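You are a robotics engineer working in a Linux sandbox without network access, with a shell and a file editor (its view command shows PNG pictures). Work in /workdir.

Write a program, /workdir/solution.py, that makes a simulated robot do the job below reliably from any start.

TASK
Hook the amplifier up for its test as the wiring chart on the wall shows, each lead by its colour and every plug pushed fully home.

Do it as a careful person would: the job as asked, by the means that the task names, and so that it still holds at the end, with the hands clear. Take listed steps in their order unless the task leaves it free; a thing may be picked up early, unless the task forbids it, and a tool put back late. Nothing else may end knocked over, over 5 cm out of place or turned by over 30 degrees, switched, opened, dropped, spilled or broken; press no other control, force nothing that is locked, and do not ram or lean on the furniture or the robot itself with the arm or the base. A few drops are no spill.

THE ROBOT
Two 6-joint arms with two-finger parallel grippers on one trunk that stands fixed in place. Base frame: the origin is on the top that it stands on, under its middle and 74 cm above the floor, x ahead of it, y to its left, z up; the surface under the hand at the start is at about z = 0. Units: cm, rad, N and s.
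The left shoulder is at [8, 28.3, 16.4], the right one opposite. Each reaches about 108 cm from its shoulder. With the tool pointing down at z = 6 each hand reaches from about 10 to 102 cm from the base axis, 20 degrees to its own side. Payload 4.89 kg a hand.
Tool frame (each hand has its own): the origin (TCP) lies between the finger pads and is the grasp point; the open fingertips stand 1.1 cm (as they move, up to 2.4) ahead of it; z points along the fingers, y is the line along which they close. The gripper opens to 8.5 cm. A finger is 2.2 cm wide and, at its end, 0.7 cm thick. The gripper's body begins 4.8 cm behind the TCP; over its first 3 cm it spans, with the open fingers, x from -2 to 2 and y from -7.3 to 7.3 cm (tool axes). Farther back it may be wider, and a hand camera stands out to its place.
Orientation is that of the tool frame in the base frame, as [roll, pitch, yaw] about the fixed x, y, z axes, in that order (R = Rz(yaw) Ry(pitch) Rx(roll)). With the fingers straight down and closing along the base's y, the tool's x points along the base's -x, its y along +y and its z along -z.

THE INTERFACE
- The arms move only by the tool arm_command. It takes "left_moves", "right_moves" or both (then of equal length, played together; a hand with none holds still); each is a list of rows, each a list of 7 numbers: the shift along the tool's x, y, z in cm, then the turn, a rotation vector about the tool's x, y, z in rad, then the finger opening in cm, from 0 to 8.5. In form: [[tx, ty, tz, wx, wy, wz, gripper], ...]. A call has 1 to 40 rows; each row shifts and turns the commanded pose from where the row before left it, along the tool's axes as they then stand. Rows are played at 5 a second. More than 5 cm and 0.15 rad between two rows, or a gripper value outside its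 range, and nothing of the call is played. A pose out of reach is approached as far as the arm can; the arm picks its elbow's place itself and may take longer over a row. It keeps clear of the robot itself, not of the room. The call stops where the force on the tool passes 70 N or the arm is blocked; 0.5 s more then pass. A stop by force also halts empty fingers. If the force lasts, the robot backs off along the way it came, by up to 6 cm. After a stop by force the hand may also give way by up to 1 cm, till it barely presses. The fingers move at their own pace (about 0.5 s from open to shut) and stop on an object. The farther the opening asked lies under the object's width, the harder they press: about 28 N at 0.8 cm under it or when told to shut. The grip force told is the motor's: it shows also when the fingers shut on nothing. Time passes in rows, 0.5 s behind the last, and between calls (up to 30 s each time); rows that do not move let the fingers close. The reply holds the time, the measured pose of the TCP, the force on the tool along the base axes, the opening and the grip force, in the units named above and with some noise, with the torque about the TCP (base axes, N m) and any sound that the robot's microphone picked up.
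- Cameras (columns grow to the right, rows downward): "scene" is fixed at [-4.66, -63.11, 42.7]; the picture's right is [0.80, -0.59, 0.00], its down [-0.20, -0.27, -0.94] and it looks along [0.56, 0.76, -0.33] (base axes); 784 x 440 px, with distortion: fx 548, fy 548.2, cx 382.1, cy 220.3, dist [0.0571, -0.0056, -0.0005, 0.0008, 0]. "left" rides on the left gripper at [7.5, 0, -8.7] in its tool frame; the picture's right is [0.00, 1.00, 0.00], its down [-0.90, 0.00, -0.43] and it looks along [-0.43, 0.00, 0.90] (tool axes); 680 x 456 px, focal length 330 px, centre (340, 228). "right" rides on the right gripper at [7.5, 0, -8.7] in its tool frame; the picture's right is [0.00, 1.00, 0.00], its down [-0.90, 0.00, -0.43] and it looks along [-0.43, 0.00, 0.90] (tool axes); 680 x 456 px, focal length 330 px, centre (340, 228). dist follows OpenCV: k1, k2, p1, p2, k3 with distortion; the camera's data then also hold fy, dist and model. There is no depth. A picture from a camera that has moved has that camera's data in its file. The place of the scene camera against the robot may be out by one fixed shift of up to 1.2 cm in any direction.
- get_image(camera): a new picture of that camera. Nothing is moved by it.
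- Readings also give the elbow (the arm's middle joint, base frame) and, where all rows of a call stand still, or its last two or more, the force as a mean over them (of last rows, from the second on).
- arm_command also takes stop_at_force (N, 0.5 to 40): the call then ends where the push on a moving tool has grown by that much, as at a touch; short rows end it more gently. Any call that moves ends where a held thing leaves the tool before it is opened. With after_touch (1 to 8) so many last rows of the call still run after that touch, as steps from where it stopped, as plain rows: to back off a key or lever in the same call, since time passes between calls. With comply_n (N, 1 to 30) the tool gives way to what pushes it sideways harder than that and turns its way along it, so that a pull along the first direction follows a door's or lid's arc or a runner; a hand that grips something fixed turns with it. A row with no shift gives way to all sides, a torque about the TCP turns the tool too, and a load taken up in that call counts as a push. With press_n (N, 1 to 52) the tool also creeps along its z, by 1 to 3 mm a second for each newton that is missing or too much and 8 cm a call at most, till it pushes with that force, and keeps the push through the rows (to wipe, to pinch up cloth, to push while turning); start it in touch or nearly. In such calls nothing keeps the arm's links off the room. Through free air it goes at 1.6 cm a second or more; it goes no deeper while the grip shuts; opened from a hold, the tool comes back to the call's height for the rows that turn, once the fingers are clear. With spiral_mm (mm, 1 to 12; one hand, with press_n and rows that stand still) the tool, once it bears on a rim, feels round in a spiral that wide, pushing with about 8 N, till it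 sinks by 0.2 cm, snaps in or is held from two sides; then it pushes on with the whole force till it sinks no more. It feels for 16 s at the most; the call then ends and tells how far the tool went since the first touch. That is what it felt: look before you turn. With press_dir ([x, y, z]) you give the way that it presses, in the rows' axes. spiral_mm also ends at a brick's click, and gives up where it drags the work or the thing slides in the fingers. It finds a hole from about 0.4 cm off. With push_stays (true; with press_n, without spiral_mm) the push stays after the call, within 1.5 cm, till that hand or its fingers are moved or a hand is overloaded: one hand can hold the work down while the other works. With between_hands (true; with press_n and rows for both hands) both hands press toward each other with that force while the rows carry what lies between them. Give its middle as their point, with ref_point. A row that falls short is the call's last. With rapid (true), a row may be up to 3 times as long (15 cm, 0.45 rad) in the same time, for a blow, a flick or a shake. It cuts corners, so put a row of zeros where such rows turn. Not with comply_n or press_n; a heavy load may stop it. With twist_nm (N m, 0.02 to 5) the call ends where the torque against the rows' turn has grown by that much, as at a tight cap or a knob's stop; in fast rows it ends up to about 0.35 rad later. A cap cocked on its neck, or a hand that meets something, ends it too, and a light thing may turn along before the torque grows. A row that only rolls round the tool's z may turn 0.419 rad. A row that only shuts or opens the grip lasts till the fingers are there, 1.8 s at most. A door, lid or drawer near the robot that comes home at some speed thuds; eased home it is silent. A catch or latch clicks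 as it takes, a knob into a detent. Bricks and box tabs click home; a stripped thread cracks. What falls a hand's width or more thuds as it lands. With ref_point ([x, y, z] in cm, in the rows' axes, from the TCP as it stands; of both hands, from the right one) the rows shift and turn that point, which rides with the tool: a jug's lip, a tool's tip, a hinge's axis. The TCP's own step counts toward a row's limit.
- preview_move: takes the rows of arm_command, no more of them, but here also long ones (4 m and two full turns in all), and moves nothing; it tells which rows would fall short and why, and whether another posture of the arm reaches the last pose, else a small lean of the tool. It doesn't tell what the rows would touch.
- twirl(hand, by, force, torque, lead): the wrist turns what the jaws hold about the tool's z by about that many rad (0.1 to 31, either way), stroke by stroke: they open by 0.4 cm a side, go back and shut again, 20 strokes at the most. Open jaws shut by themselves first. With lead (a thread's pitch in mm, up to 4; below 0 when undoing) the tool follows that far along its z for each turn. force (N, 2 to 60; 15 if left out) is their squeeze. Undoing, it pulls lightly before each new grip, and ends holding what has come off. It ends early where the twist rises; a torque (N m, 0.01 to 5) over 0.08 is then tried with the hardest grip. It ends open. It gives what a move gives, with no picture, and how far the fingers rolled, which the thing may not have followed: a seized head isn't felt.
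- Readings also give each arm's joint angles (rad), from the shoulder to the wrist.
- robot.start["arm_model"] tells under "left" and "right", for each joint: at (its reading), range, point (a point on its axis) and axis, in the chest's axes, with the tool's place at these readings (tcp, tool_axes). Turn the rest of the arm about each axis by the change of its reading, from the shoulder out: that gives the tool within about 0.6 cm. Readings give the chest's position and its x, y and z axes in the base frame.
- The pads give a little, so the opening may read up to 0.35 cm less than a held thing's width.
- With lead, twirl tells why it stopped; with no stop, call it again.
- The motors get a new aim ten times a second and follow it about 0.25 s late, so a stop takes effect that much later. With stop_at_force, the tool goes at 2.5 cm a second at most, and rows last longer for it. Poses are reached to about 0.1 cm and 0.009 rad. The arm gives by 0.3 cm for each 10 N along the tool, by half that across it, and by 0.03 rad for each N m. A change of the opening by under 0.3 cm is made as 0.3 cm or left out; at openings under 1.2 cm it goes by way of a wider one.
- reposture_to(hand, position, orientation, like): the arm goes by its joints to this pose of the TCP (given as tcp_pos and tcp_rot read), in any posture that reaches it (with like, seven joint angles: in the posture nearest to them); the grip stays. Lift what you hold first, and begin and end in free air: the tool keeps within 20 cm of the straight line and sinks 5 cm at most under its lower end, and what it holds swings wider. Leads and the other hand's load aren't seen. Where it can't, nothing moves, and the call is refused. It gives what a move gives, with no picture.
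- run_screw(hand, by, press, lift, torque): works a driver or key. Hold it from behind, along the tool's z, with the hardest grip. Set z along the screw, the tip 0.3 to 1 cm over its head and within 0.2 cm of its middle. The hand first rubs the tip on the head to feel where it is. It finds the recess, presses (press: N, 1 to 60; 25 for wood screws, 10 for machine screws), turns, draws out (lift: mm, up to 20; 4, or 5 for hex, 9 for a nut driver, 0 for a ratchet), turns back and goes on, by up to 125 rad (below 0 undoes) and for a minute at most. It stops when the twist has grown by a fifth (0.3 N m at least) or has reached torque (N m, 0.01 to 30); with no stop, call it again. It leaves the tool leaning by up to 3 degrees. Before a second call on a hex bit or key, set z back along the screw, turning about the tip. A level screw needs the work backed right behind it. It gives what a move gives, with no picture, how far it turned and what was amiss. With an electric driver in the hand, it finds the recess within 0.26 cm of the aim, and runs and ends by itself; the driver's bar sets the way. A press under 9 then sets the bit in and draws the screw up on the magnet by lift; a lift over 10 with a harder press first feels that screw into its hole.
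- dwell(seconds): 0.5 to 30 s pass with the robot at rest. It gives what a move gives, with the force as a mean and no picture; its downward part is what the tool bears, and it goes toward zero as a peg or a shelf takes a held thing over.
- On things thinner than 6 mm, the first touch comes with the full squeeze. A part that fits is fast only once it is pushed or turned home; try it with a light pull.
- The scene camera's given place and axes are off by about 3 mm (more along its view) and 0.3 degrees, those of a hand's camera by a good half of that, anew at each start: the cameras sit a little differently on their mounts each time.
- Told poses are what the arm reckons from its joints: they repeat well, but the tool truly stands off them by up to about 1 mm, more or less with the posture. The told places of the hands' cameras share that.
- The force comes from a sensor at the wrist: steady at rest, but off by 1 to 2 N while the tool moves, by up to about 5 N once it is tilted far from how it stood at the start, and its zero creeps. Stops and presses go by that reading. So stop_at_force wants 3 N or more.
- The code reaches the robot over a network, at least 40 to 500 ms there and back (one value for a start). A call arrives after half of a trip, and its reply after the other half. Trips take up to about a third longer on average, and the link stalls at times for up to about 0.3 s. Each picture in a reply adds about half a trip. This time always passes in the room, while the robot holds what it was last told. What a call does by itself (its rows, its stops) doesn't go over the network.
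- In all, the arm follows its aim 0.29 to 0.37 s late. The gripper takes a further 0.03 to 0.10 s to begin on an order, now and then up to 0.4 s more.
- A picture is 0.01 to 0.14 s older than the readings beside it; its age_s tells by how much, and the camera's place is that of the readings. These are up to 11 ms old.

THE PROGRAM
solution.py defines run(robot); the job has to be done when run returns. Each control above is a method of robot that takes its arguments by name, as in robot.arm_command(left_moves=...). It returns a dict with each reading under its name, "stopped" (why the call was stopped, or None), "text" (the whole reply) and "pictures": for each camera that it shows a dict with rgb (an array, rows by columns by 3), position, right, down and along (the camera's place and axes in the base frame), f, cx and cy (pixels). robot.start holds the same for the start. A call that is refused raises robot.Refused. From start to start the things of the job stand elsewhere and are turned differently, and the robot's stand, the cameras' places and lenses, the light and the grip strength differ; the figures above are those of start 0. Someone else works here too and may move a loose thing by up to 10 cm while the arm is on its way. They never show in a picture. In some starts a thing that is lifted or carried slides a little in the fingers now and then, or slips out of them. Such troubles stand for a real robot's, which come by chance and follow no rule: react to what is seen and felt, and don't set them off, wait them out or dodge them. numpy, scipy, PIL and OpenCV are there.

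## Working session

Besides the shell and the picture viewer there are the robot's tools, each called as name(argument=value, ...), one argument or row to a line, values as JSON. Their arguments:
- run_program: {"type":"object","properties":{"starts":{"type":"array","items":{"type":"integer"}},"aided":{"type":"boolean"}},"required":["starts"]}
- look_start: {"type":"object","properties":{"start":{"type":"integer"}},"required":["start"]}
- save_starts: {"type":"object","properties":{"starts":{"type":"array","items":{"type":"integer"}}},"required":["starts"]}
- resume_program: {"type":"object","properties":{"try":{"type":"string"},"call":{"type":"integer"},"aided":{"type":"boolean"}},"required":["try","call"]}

Start 0 reads:
time: 0.0
left_tcp_pos: [44.59, 34.14, 27.85]
left_tcp_rot: [-3.141, 0.0, 3.14]
left_force: [0.0, 0.0, 0.0]
left_torque: [0.0, 0.0, 0.0]
left_opening: 8.53
left_grip_force: 0.1
left_joint angles: [-0.147, -0.283, 0.0, 1.984, 1.702, 1.571, -0.147]
left_elbow: [-5.6, 39.59, 57.19]
right_tcp_pos: [47.51, 1.25, 32.0]
right_tcp_rot: [3.141, 0.0, -3.141]
right_force: [0.0, 0.0, 0.0]
right_torque: [0.0, 0.0, 0.0]
right_opening: 8.53
right_grip_force: 0.1
right_joint angles: [0.581, 0.22, 0.0, 1.395, 1.614, 1.571, 0.581]
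right_elbow: [13.41, -36.3, 57.9]
chest position: [-0.0, -0.02, 16.39]
chest axes: [[1.0, 0.0, 0.0], [0.0, 1.0, 0.0], [0.0, 0.0, 1.0]]
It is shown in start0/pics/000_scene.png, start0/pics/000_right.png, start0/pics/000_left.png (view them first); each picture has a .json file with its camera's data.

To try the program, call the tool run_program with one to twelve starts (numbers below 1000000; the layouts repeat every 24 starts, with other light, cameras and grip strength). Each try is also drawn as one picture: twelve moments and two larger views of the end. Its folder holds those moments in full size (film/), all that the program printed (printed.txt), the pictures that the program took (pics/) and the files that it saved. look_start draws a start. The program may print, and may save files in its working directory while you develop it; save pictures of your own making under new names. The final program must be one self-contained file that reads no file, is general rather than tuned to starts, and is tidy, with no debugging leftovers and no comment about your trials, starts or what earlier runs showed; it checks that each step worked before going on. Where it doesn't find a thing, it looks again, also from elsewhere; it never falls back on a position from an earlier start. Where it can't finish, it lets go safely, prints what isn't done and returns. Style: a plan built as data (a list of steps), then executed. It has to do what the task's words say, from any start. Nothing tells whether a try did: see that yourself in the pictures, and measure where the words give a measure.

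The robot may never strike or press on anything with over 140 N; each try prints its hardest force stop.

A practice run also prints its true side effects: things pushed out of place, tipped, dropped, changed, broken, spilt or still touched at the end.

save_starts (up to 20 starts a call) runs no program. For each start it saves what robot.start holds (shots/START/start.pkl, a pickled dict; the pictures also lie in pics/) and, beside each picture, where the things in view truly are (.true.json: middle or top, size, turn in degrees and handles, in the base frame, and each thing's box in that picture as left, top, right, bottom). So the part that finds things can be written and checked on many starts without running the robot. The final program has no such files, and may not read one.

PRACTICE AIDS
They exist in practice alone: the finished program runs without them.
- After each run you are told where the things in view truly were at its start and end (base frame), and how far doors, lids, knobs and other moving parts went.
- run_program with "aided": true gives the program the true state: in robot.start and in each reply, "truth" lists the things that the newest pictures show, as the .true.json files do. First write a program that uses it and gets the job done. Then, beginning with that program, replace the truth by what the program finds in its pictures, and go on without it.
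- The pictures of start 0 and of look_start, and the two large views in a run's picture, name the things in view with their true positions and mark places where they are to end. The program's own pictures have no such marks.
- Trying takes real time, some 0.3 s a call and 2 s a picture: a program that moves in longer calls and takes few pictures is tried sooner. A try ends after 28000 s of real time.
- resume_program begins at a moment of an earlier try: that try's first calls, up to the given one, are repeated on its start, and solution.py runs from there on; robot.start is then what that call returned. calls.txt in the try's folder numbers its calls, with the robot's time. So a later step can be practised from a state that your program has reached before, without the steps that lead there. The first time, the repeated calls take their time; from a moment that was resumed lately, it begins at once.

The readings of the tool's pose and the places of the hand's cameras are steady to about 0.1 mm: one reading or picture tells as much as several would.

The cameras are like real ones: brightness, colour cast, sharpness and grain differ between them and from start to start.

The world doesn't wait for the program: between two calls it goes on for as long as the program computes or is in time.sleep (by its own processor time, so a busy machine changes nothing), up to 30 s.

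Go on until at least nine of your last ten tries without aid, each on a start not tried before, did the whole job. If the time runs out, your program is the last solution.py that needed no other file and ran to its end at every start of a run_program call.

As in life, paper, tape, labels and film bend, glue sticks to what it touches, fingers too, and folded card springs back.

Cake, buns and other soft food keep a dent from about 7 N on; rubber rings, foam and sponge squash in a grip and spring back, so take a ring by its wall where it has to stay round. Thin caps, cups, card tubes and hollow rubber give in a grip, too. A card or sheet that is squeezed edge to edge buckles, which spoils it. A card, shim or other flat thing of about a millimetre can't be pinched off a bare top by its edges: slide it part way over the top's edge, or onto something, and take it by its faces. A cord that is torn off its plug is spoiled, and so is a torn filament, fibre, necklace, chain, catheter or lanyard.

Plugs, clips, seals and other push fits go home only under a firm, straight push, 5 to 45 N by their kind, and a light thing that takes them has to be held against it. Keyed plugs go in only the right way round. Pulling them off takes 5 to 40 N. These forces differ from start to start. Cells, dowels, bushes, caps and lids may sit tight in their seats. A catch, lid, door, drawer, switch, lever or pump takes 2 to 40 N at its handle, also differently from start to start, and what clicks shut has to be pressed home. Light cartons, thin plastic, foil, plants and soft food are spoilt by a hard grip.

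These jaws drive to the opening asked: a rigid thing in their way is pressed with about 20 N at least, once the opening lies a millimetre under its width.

```bash
cd /workdir; ls -laR . | head -50; cat start0/pics/*.json; nproc; free -g; python -c "import cv2, scipy, numpy; print(cv2.__version__, scipy.__version__, numpy.__version__)"
```

```text
.:
total 16
drwxr-xr-x  4 agent agent 4096 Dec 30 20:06 .
drwxr-xr-x 22 root  root  4096 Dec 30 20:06 ..
drwxr-xr-x  2 agent agent 4096 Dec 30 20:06 pics
drwxr-xr-x  3 agent agent 4096 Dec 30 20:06 start0

./pics:
total 8
drwxr-xr-x 2 agent agent 4096 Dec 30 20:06 .
drwxr-xr-x 4 agent agent 4096 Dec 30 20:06 ..

./start0:
total 12
drwxr-xr-x 3 agent agent 4096 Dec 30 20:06 .
drwxr-xr-x 4 agent agent 4096 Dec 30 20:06 ..
drwxr-xr-x 2 agent agent 4096 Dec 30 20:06 pics

./start0/pics:
total 1276
drwxr-xr-x 2 agent agent   4096 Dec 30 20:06 .
drwxr-xr-x 3 agent agent   4096 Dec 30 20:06 ..
-rw-r--r-- 1 agent agent    191 Jan  1  1970 000_left.json
-rw-r--r-- 1 agent agent 391535 Jan  1  1970 000_left.png
-rw-r--r-- 1 agent agent    193 Jan  1  1970 000_right.json
-rw-r--r-- 1 agent agent 339588 Jan  1  1970 000_right.png
-rw-r--r-- 1 agent agent    272 Jan  1  1970 000_scene.json
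-rw-r--r-- 1 agent agent 552158 Jan  1  1970 000_scene.png
{"position": [37.03, 34.05, 36.54], "right": [0.0026, 1.0, -0.0003], "down": [0.903, -0.0022, 0.4297], "along": [0.4297, -0.0014, -0.903], "f": 329.5, "cx": 340.0, "cy": 228.0, "age_s": 0.03}{"position": [39.97, 1.07, 40.73], "right": [0.0016, 1.0, -0.0001], "down": [0.9025, -0.0014, 0.4307], "along": [0.4307, -0.0007, -0.9025], "f": 329.5, "cx": 340.0, "cy": 228.0, "age_s": 0.031}{"position": [-4.66, -63.11, 42.7], "right": [0.8048, -0.5935, 0.0], "down": [-0.1975, -0.2678, -0.943], "along": [0.5597, 0.759, -0.3327], "f": 548.0, "cx": 382.1, "cy": 220.3, "fy": 548.2, "dist": [0.0571, -0.0056, -0.0005, 0.0008, 0], "model": "radial", "age_s": 0.025}2
               total        used        free      shared  buff/cache   available
Mem:               3           0           3           0           0           3
Swap:              0           0           0
4.12.0 1.16.1 2.3.5
```

View /workdir/start0/pics/000_scene.png

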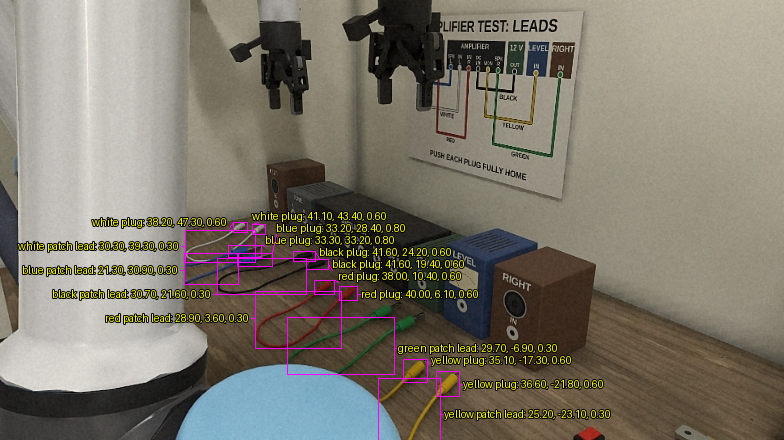

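View /workdir/start0/pics/000_right.png

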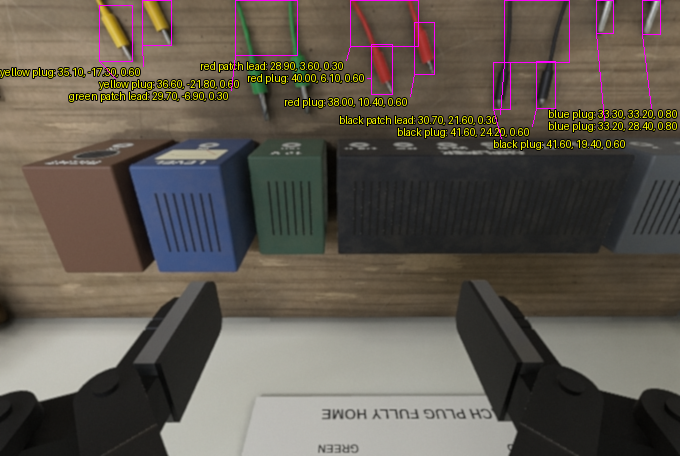

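View /workdir/start0/pics/000_left.png

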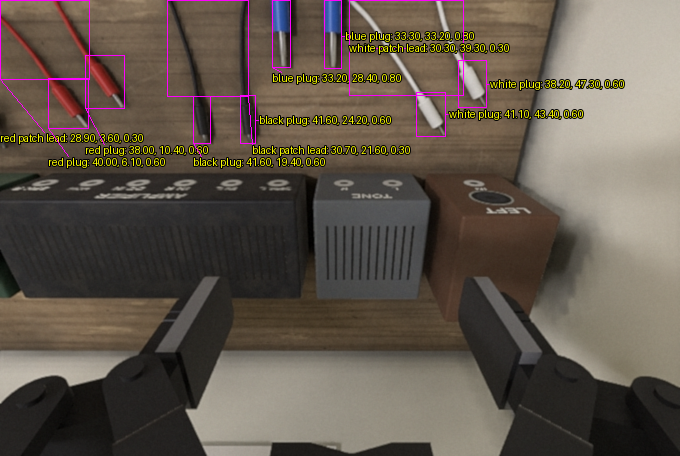

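save_starts(
  starts=[0,1,2,3,4,5,6,7,8,9,10,11],
)

```text
shots/0: start.pkl, pics/000_scene.true.json, pics/000_right.true.json, pics/000_left.true.json
shots/1: start.pkl, pics/000_scene.true.json, pics/000_right.true.json, pics/000_left.true.json
shots/2: start.pkl, pics/000_scene.true.json, pics/000_right.true.json, pics/000_left.true.json
shots/3: start.pkl, pics/000_scene.true.json, pics/000_right.true.json, pics/000_left.true.json
shots/4: start.pkl, pics/000_scene.true.json, pics/000_right.true.json, pics/000_left.true.json
shots/5: start.pkl, pics/000_scene.true.json, pics/000_right.true.json, pics/000_left.true.json
shots/6: start.pkl, pics/000_scene.true.json, pics/000_right.true.json, pics/000_left.true.json
shots/7: start.pkl, pics/000_scene.true.json, pics/000_right.true.json, pics/000_left.true.json
shots/8: start.pkl, pics/000_scene.true.json, pics/000_right.true.json, pics/000_left.true.json
shots/9: start.pkl, pics/000_scene.true.json, pics/000_right.true.json, pics/000_left.true.json
shots/10: start.pkl, pics/000_scene.true.json, pics/000_right.true.json, pics/000_left.true.json
shots/11: start.pkl, pics/000_scene.true.json, pics/000_right.true.json, pics/000_left.true.json
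```

```bash
cd /workdir; ls -la shots/0 shots/0/pics; cat shots/0/pics/*.true.json; python -c "
import pickle,pprint
d=pickle.load(open('shots/0/start.pkl','rb'))
for k,v in d.items():
    if k!='pictures': print(k, v)
for k,v in d['pictures'].items():
    print(k, {a:(b if a!='rgb' else b.shape) for a,b in v.items()})
"
```

```text
shots/0:
total 2848
drwxr-xr-x  3 agent agent    4096 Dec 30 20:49 .
drwxr-xr-x 14 agent agent    4096 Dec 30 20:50 ..
drwxr-xr-x  2 agent agent    4096 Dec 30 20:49 pics
-rw-r--r--  1 agent agent 2900044 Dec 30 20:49 start.pkl

shots/0/pics:
total 1304
drwxr-xr-x 2 agent agent   4096 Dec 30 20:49 .
drwxr-xr-x 3 agent agent   4096 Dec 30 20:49 ..
-rw-r--r-- 1 agent agent    191 Jan  1  1970 000_left.json
-rw-r--r-- 1 agent agent 393283 Jan  1  1970 000_left.png
-rw-r--r-- 1 agent agent   2584 Jan  1  1970 000_left.true.json
-rw-r--r-- 1 agent agent    193 Jan  1  1970 000_right.json
-rw-r--r-- 1 agent agent 339186 Jan  1  1970 000_right.png
-rw-r--r-- 1 agent agent   2583 Jan  1  1970 000_right.true.json
-rw-r--r-- 1 agent agent    272 Jan  1  1970 000_scene.json
-rw-r--r-- 1 agent agent 563771 Jan  1  1970 000_scene.png
-rw-r--r-- 1 agent agent   2756 Jan  1  1970 000_scene.true.json
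{"time_s": 0.0, "things": [{"name": "blue patch lead", "centre": [21.3, 30.9, 0.3], "corners": [[15.7, 34.0, 0.2], [15.1, 28.1, 0.2], [30.0, 28.4, 0.8], [30.1, 33.2, 0.8]], "top_z": 0.8}, {"name": "blue plug", "centre": [33.3, 33.2, 0.8], "size": [1.5, 1.5, 6.8], "yaw": 89.0, "tilt": 90, "foot_top_z": [0.0, 1.5], "box": [324, 0, 341, 68]}, {"name": "blue plug", "centre": [33.2, 28.4, 0.8], "size": [1.5, 1.5, 6.8], "yaw": 89.0, "tilt": 90, "foot_top_z": [0.0, 1.5], "box": [272, 0, 290, 67]}, {"name": "white patch lead", "centre": [30.3, 39.3, 0.3], "corners": [[23.7, 38.8, 0.2], [26.9, 33.7, 0.2], [39.1, 42.0, 0.6], [36.3, 45.8, 0.6]], "top_z": 0.6, "box": [349, 0, 463, 95]}, {"name": "white plug", "centre": [38.2, 47.3, 0.6], "size": [1.2, 1.2, 5.2], "yaw": 127.0, "tilt": 90, "foot_top_z": [0.0, 1.2], "box": [458, 60, 486, 107]}, {"name": "white plug", "centre": [41.1, 43.4, 0.6], "size": [1.2, 1.2, 5.2], "yaw": 127.0, "tilt": 90, "foot_top_z": [0.0, 1.2], "box": [416, 92, 445, 136]}, {"name": "red patch lead", "centre": [28.9, 3.6, 0.3], "corners": [[22.3, 3.0, 0.2], [23.8, -1.4, 0.2], [37.8, 5.1, 0.6], [35.8, 9.4, 0.6]], "top_z": 0.6, "box": [0, 0, 89, 79]}, {"name": "red plug", "centre": [38.0, 10.4, 0.6], "size": [1.2, 1.2, 5.2], "yaw": 115.0, "tilt": 90, "foot_top_z": [0.0, 1.2], "box": [85, 55, 124, 108]}, {"name": "red plug", "centre": [40.0, 6.1, 0.6], "size": [1.2, 1.2, 5.2], "yaw": 115.0, "tilt": 90, "foot_top_z": [0.0, 1.2], "box": [48, 78, 88, 128]}, {"name": "black patch lead", "centre": [30.7, 21.6, 0.3], "corners": [[25.2, 24.7, 0.2], [24.4, 18.8, 0.2], [39.5, 19.3, 0.6], [39.4, 24.1, 0.6]], "top_z": 0.6, "box": [167, 0, 248, 96]}, {"name": "black plug", "centre": [41.6, 24.2, 0.6], "size": [1.2, 1.2, 4.8], "yaw": 91.0, "tilt": 90, "foot_top_z": [0.0, 1.2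], "box": [240, 95, 255, 143]}, {"name": "black plug", "centre": [41.6, 19.4, 0.6], "size": [1.2, 1.2, 4.8], "yaw": 91.0, "tilt": 90, "foot_top_z": [0.0, 1.2], "box": [193, 96, 210, 143]}, {"name": "yellow patch lead", "centre": [25.2, -23.1, 0.3], "corners": [[18.5, -22.5, 0.2], [20.6, -28.1, 0.2], [34.3, -22.6, 0.6], [32.8, -18.1, 0.6]], "top_z": 0.6}, {"name": "yellow plug", "centre": [35.1, -17.3, 0.6], "size": [1.2, 1.2, 5.2], "yaw": 108.0, "tilt": 90, "foot_top_z": [0.0, 1.2]}, {"name": "yellow plug", "centre": [36.6, -21.8, 0.6], "size": [1.2, 1.2, 5.2], "yaw": 108.0, "tilt": 90, "foot_top_z": [0.0, 1.2]}, {"name": "green patch lead", "centre": [29.7, -6.9, 0.3], "corners": [[23.0, -5.4, 0.2], [24.0, -10.8, 0.2], [38.7, -8.0, 0.8], [38.0, -3.2, 0.8]], "top_z": 0.8}]}{"time_s": 0.0, "things": [{"name": "blue patch lead", "centre": [21.3, 30.9, 0.3], "corners": [[15.7, 34.0, 0.2], [15.1, 28.1, 0.2], [30.0, 28.4, 0.8], [30.1, 33.2, 0.8]], "top_z": 0.8}, {"name": "blue plug", "centre": [33.3, 33.2, 0.8], "size": [1.5, 1.5, 6.8], "yaw": 89.0, "tilt": 90, "foot_top_z": [0.0, 1.5], "box": [642, 0, 660, 34]}, {"name": "blue plug", "centre": [33.2, 28.4, 0.8], "size": [1.5, 1.5, 6.8], "yaw": 89.0, "tilt": 90, "foot_top_z": [0.0, 1.5], "box": [596, 0, 613, 33]}, {"name": "white patch lead", "centre": [30.3, 39.3, 0.3], "corners": [[23.7, 38.8, 0.2], [26.9, 33.7, 0.2], [39.1, 42.0, 0.6], [36.3, 45.8, 0.6]], "top_z": 0.6}, {"name": "white plug", "centre": [38.2, 47.3, 0.6], "size": [1.2, 1.2, 5.2], "yaw": 127.0, "tilt": 90, "foot_top_z": [0.0, 1.2]}, {"name": "white plug", "centre": [41.1, 43.4, 0.6], "size": [1.2, 1.2, 5.2], "yaw": 127.0, "tilt": 90, "foot_top_z": [0.0, 1.2]}, {"name": "red patch lead", "centre": [28.9, 3.6, 0.3], "corners": [[22.3, 3.0, 0.2], [23.8, -1.4, 0.2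], [37.8, 5.1, 0.6], [35.8, 9.4, 0.6]], "top_z": 0.6, "box": [350, 0, 418, 46]}, {"name": "red plug", "centre": [38.0, 10.4, 0.6], "size": [1.2, 1.2, 5.2], "yaw": 115.0, "tilt": 90, "foot_top_z": [0.0, 1.2], "box": [414, 22, 434, 74]}, {"name": "red plug", "centre": [40.0, 6.1, 0.6], "size": [1.2, 1.2, 5.2], "yaw": 115.0, "tilt": 90, "foot_top_z": [0.0, 1.2], "box": [371, 44, 392, 94]}, {"name": "black patch lead", "centre": [30.7, 21.6, 0.3], "corners": [[25.2, 24.7, 0.2], [24.4, 18.8, 0.2], [39.5, 19.3, 0.6], [39.4, 24.1, 0.6]], "top_z": 0.6, "box": [504, 0, 569, 62]}, {"name": "black plug", "centre": [41.6, 24.2, 0.6], "size": [1.2, 1.2, 4.8], "yaw": 91.0, "tilt": 90, "foot_top_z": [0.0, 1.2], "box": [536, 61, 555, 108]}, {"name": "black plug", "centre": [41.6, 19.4, 0.6], "size": [1.2, 1.2, 4.8], "yaw": 91.0, "tilt": 90, "foot_top_z": [0.0, 1.2], "box": [493, 62, 510, 109]}, {"name": "yellow patch lead", "centre": [25.2, -23.1, 0.3], "corners": [[18.5, -22.5, 0.2], [20.6, -28.1, 0.2], [34.3, -22.6, 0.6], [32.8, -18.1, 0.6]], "top_z": 0.6}, {"name": "yellow plug", "centre": [35.1, -17.3, 0.6], "size": [1.2, 1.2, 5.2], "yaw": 108.0, "tilt": 90, "foot_top_z": [0.0, 1.2], "box": [142, 0, 171, 45]}, {"name": "yellow plug", "centre": [36.6, -21.8, 0.6], "size": [1.2, 1.2, 5.2], "yaw": 108.0, "tilt": 90, "foot_top_z": [0.0, 1.2], "box": [99, 5, 132, 61]}, {"name": "green patch lead", "centre": [29.7, -6.9, 0.3], "corners": [[23.0, -5.4, 0.2], [24.0, -10.8, 0.2], [38.7, -8.0, 0.8], [38.0, -3.2, 0.8]], "top_z": 0.8, "box": [235, 0, 297, 55]}]}{"time_s": 0.0, "things": [{"name": "blue patch lead", "centre": [21.3, 30.9, 0.3], "corners": [[15.7, 34.0, 0.2], [15.1, 28.1, 0.2], [30.0, 28.4, 0.8], [30.1, 33.2, 0.8]], "top_z": 0.8, "box": [184, 253, 238, 284]}, {"name": "blue plug",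 "centre": [33.3, 33.2, 0.8], "size": [1.5, 1.5, 6.8], "yaw": 89.0, "tilt": 90, "foot_top_z": [0.0, 1.5], "box": [228, 245, 261, 257]}, {"name": "blue plug", "centre": [33.2, 28.4, 0.8], "size": [1.5, 1.5, 6.8], "yaw": 89.0, "tilt": 90, "foot_top_z": [0.0, 1.5], "box": [237, 253, 272, 266]}, {"name": "white patch lead", "centre": [30.3, 39.3, 0.3], "corners": [[23.7, 38.8, 0.2], [26.9, 33.7, 0.2], [39.1, 42.0, 0.6], [36.3, 45.8, 0.6]], "top_z": 0.6, "box": [185, 230, 255, 262]}, {"name": "white plug", "centre": [38.2, 47.3, 0.6], "size": [1.2, 1.2, 5.2], "yaw": 127.0, "tilt": 90, "foot_top_z": [0.0, 1.2], "box": [233, 222, 247, 232]}, {"name": "white plug", "centre": [41.1, 43.4, 0.6], "size": [1.2, 1.2, 5.2], "yaw": 127.0, "tilt": 90, "foot_top_z": [0.0, 1.2], "box": [252, 224, 265, 234]}, {"name": "red patch lead", "centre": [28.9, 3.6, 0.3], "corners": [[22.3, 3.0, 0.2], [23.8, -1.4, 0.2], [37.8, 5.1, 0.6], [35.8, 9.4, 0.6]], "top_z": 0.6, "box": [255, 291, 341, 348]}, {"name": "red plug", "centre": [38.0, 10.4, 0.6], "size": [1.2, 1.2, 5.2], "yaw": 115.0, "tilt": 90, "foot_top_z": [0.0, 1.2], "box": [314, 280, 334, 294]}, {"name": "red plug", "centre": [40.0, 6.1, 0.6], "size": [1.2, 1.2, 5.2], "yaw": 115.0, "tilt": 90, "foot_top_z": [0.0, 1.2], "box": [339, 286, 357, 300]}, {"name": "black patch lead", "centre": [30.7, 21.6, 0.3], "corners": [[25.2, 24.7, 0.2], [24.4, 18.8, 0.2], [39.5, 19.3, 0.6], [39.4, 24.1, 0.6]], "top_z": 0.6, "box": [217, 258, 306, 294]}, {"name": "black plug", "centre": [41.6, 24.2, 0.6], "size": [1.2, 1.2, 4.8], "yaw": 91.0, "tilt": 90, "foot_top_z": [0.0, 1.2], "box": [293, 251, 315, 261]}, {"name": "black plug", "centre": [41.6, 19.4, 0.6], "size": [1.2, 1.2, 4.8], "yaw": 91.0, "tilt": 90, "foot_top_z": [0.0, 1.2], "box": [306, 259, 328, 269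]}, {"name": "yellow patch lead", "centre": [25.2, -23.1, 0.3], "corners": [[18.5, -22.5, 0.2], [20.6, -28.1, 0.2], [34.3, -22.6, 0.6], [32.8, -18.1, 0.6]], "top_z": 0.6, "box": [378, 378, 440, 445]}, {"name": "yellow plug", "centre": [35.1, -17.3, 0.6], "size": [1.2, 1.2, 5.2], "yaw": 108.0, "tilt": 90, "foot_top_z": [0.0, 1.2], "box": [403, 359, 427, 382]}, {"name": "yellow plug", "centre": [36.6, -21.8, 0.6], "size": [1.2, 1.2, 5.2], "yaw": 108.0, "tilt": 90, "foot_top_z": [0.0, 1.2], "box": [436, 371, 459, 396]}, {"name": "green patch lead", "centre": [29.7, -6.9, 0.3], "corners": [[23.0, -5.4, 0.2], [24.0, -10.8, 0.2], [38.7, -8.0, 0.8], [38.0, -3.2, 0.8]], "top_z": 0.8, "box": [287, 317, 394, 374]}]}stopped None
text time: 0.0
left_tcp_pos: [44.59, 34.14, 27.85]
left_tcp_rot: [-3.141, 0.0, 3.14]
left_force: [0.0, 0.0, 0.0]
left_torque: [0.0, 0.0, 0.0]
left_opening: 8.53
left_grip_force: 0.1
left_joint angles: [-0.147, -0.283, 0.0, 1.984, 1.702, 1.571, -0.147]
left_elbow: [-5.6, 39.59, 57.19]
right_tcp_pos: [47.51, 1.25, 32.0]
right_tcp_rot: [3.141, 0.0, -3.141]
right_force: [0.0, 0.0, 0.0]
right_torque: [0.0, 0.0, 0.0]
right_opening: 8.53
right_grip_force: 0.1
right_joint angles: [0.581, 0.22, 0.0, 1.395, 1.614, 1.571, 0.581]
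right_elbow: [13.41, -36.3, 57.9]
chest position: [-0.0, -0.02, 16.39]
chest axes: [[1.0, 0.0, 0.0], [0.0, 1.0, 0.0], [0.0, 0.0, 1.0]]
time 0.0
left_tcp_pos [44.59, 34.14, 27.85]
left_tcp_rot [-3.141, 0.0, 3.14]
left_force [0.0, 0.0, 0.0]
left_torque [0.0, 0.0, 0.0]
left_opening 8.53
left_grip_force 0.1
left_joint angles [-0.147, -0.283, 0.0, 1.984, 1.702, 1.571, -0.147]
left_elbow [-5.6, 39.59, 57.19]
right_tcp_pos [47.51, 1.25, 32.0]
right_tcp_rot [3.141, 0.0, -3.141]
right_force [0.0, 0.0, 0.0]
right_torque [0.0, 0.0, 0.0]
right_opening 8.53
right_grip_force 0.1
right_joint angles [0.581, 0.22, 0.0, 1.395, 1.614, 1.571, 0.581]
right_elbow [13.41, -36.3, 57.9]
chest position [-0.0, -0.02, 16.39]
chest axes [[1.0, 0.0, 0.0], [0.0, 1.0, 0.0], [0.0, 0.0, 1.0]]
arm_model {'left': {'at': [-0.14608, -0.28239, 0.0, 1.98514, 1.70257, 1.57062, -0.14731], 'range': [[-2.96706, 2.96706], [-1.65806, 1.95477], [0.0, 0.0], [0.03491, 2.86234], [-1.15192, 4.76475], [-2.96706, 2.96706], [-3.05433, 3.05433]], 'point': [[6.0, 42.0, 0.0], [8.01, 28.35, 0.0], [8.01, 28.35, 0.0], [-5.61, 39.58, 40.82], [32.83, 45.24, 35.66], [34.68, 32.68, 35.66], [44.57, 34.13, 25.66]], 'axis': [[0.0, 0.0, -1.0], [-0.1456, 0.9893, 0.0], [0.0, 0.0, 0.0], [-0.1456, 0.9893, 0.0], [0.1456, -0.9893, 0.0], [0.9893, 0.1456, -0.0003], [0.0002, 0.0003, 1.0]], 'slides': [False, False, False, False, False, False, False], 'tcp': [44.57, 34.13, 11.45], 'tool_axes': [[-1.0, 0.0013, 0.0002], [0.0013, 1.0, -0.0003], [-0.0002, -0.0003, -1.0]]}, 'right': {'at': [0.58067, 0.21974, 0.0, 1.39382, 1.61408, 1.57132, 0.58032], 'range': [[-2.96706, 2.96706], [-1.65806, 1.95477], [0.0, 0.0], [0.03491, 2.86234], [-1.15192, 4.76475], [-2.96706, 2.96706], [-3.05433, 3.05433]], 'point': [[6.0, -42.0, 0.0], [-1.57, -30.46, 0.0], [-1.57,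 -30.46, 0.0], [13.36, -36.33, 41.48], [46.11, -14.85, 39.81], [39.14, -4.23, 39.81], [47.51, 1.25, 29.81]], 'axis': [[0.0, 0.0, 1.0], [-0.5486, 0.8361, 0.0], [0.0, 0.0, 0.0], [-0.5486, 0.8361, 0.0], [0.5486, -0.8361, 0.0], [-0.8361, -0.5486, -0.0006], [0.0008, -0.0002, -1.0]], 'slides': [False, False, False, False, False, False, False], 'tcp': [47.52, 1.25, 15.61], 'tool_axes': [[-1.0, -0.0002, -0.0008], [-0.0002, 1.0, -0.0002], [0.0008, -0.0002, -1.0]]}}
scene {'position': array([ -4.66, -63.11,  42.7 ]), 'right': array([ 0.8048, -0.5935,  0.    ]), 'down': array([-0.1975, -0.2678, -0.943 ]), 'along': array([ 0.5597,  0.759 , -0.3327]), 'f': 548.0, 'cx': 382.1, 'cy': 220.3, 'fy': 548.2, 'dist': array([ 0.0571, -0.0056, -0.0005,  0.0008,  0.    ]), 'model': 'radial', 'age_s': 0.025, 'rgb': (440, 784, 3)}
right {'position': array([39.97,  1.07, 40.73]), 'right': array([ 1.6e-03,  1.0e+00, -1.0e-04]), 'down': array([ 0.9025, -0.0014,  0.4307]), 'along': array([ 4.307e-01, -7.000e-04, -9.025e-01]), 'f': 329.5, 'cx': 340.0, 'cy': 228.0, 'age_s': 0.031, 'rgb': (456, 680, 3)}
left {'position': array([37.03, 34.05, 36.54]), 'right': array([ 2.6e-03,  1.0e+00, -3.0e-04]), 'down': array([ 0.903 , -0.0022,  0.4297]), 'along': array([ 0.4297, -0.0014, -0.903 ]), 'f': 329.5, 'cx': 340.0, 'cy': 228.0, 'age_s': 0.03, 'rgb': (456, 680, 3)}
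```

save_starts(
  starts=[12,13,14,15,16,17,18,19,20,21,22,23],
)

```text
shots/12: start.pkl, pics/000_scene.true.json, pics/000_right.true.json, pics/000_left.true.json
shots/13: start.pkl, pics/000_scene.true.json, pics/000_right.true.json, pics/000_left.true.json
shots/14: start.pkl, pics/000_scene.true.json, pics/000_right.true.json, pics/000_left.true.json
shots/15: start.pkl, pics/000_scene.true.json, pics/000_right.true.json, pics/000_left.true.json
shots/16: start.pkl, pics/000_scene.true.json, pics/000_right.true.json, pics/000_left.true.json
shots/17: start.pkl, pics/000_scene.true.json, pics/000_right.true.json, pics/000_left.true.json
shots/18: start.pkl, pics/000_scene.true.json, pics/000_right.true.json, pics/000_left.true.json
shots/19: start.pkl, pics/000_scene.true.json, pics/000_right.true.json, pics/000_left.true.json
shots/20: start.pkl, pics/000_scene.true.json, pics/000_right.true.json, pics/000_left.true.json
shots/21: start.pkl, pics/000_scene.true.json, pics/000_right.true.json, pics/000_left.true.json
shots/22: start.pkl, pics/000_scene.true.json, pics/000_right.true.json, pics/000_left.true.json
shots/23: start.pkl, pics/000_scene.true.json, pics/000_right.true.json, pics/000_left.true.json
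```

```bash
cd /workdir; mkdir -p v; cat > mont.py <<'E'
import sys, cv2, numpy as np
def mont(ims, cols, out, scale=1.0):
    ims=[cv2.resize(i,None,fx=scale,fy=scale,interpolation=cv2.INTER_AREA if scale<1 else cv2.INTER_CUBIC) for i in ims]
    h=max(i.shape[0] for i in ims); w=max(i.shape[1] for i in ims)
    rows=(len(ims)+cols-1)//cols
    M=np.zeros((rows*h,cols*w,3),np.uint8)
    for k,i in enumerate(ims):
        M[(k//cols)*h:(k//cols)*h+i.shape[0],(k%cols)*w:(k%cols)*w+i.shape[1]]=i
    cv2.imwrite(out,M)
if __name__=='__main__':
    out,cols,scale=sys.argv[1],int(sys.argv[2]),float(sys.argv[3])
    ims=[]
    for f in sys.argv[4:]:
        i=cv2.imread(f); cv2.putText(i,f[-32:],(4,14),0,0.5,(0,255,255),1); ims.append(i)
    mont(ims,cols,out,scale)
E
python mont.py v/s0.png 3 0.8 $(for i in 0 1 2 3 4 5 6 7 8 9 10 11; do echo shots/$i/pics/000_scene.png; done)
python mont.py v/s1.png 3 0.8 $(for i in 12 13 14 15 16 17 18 19 20 21 22 23; do echo shots/$i/pics/000_scene.png; done)

```

```text
(no output)
```

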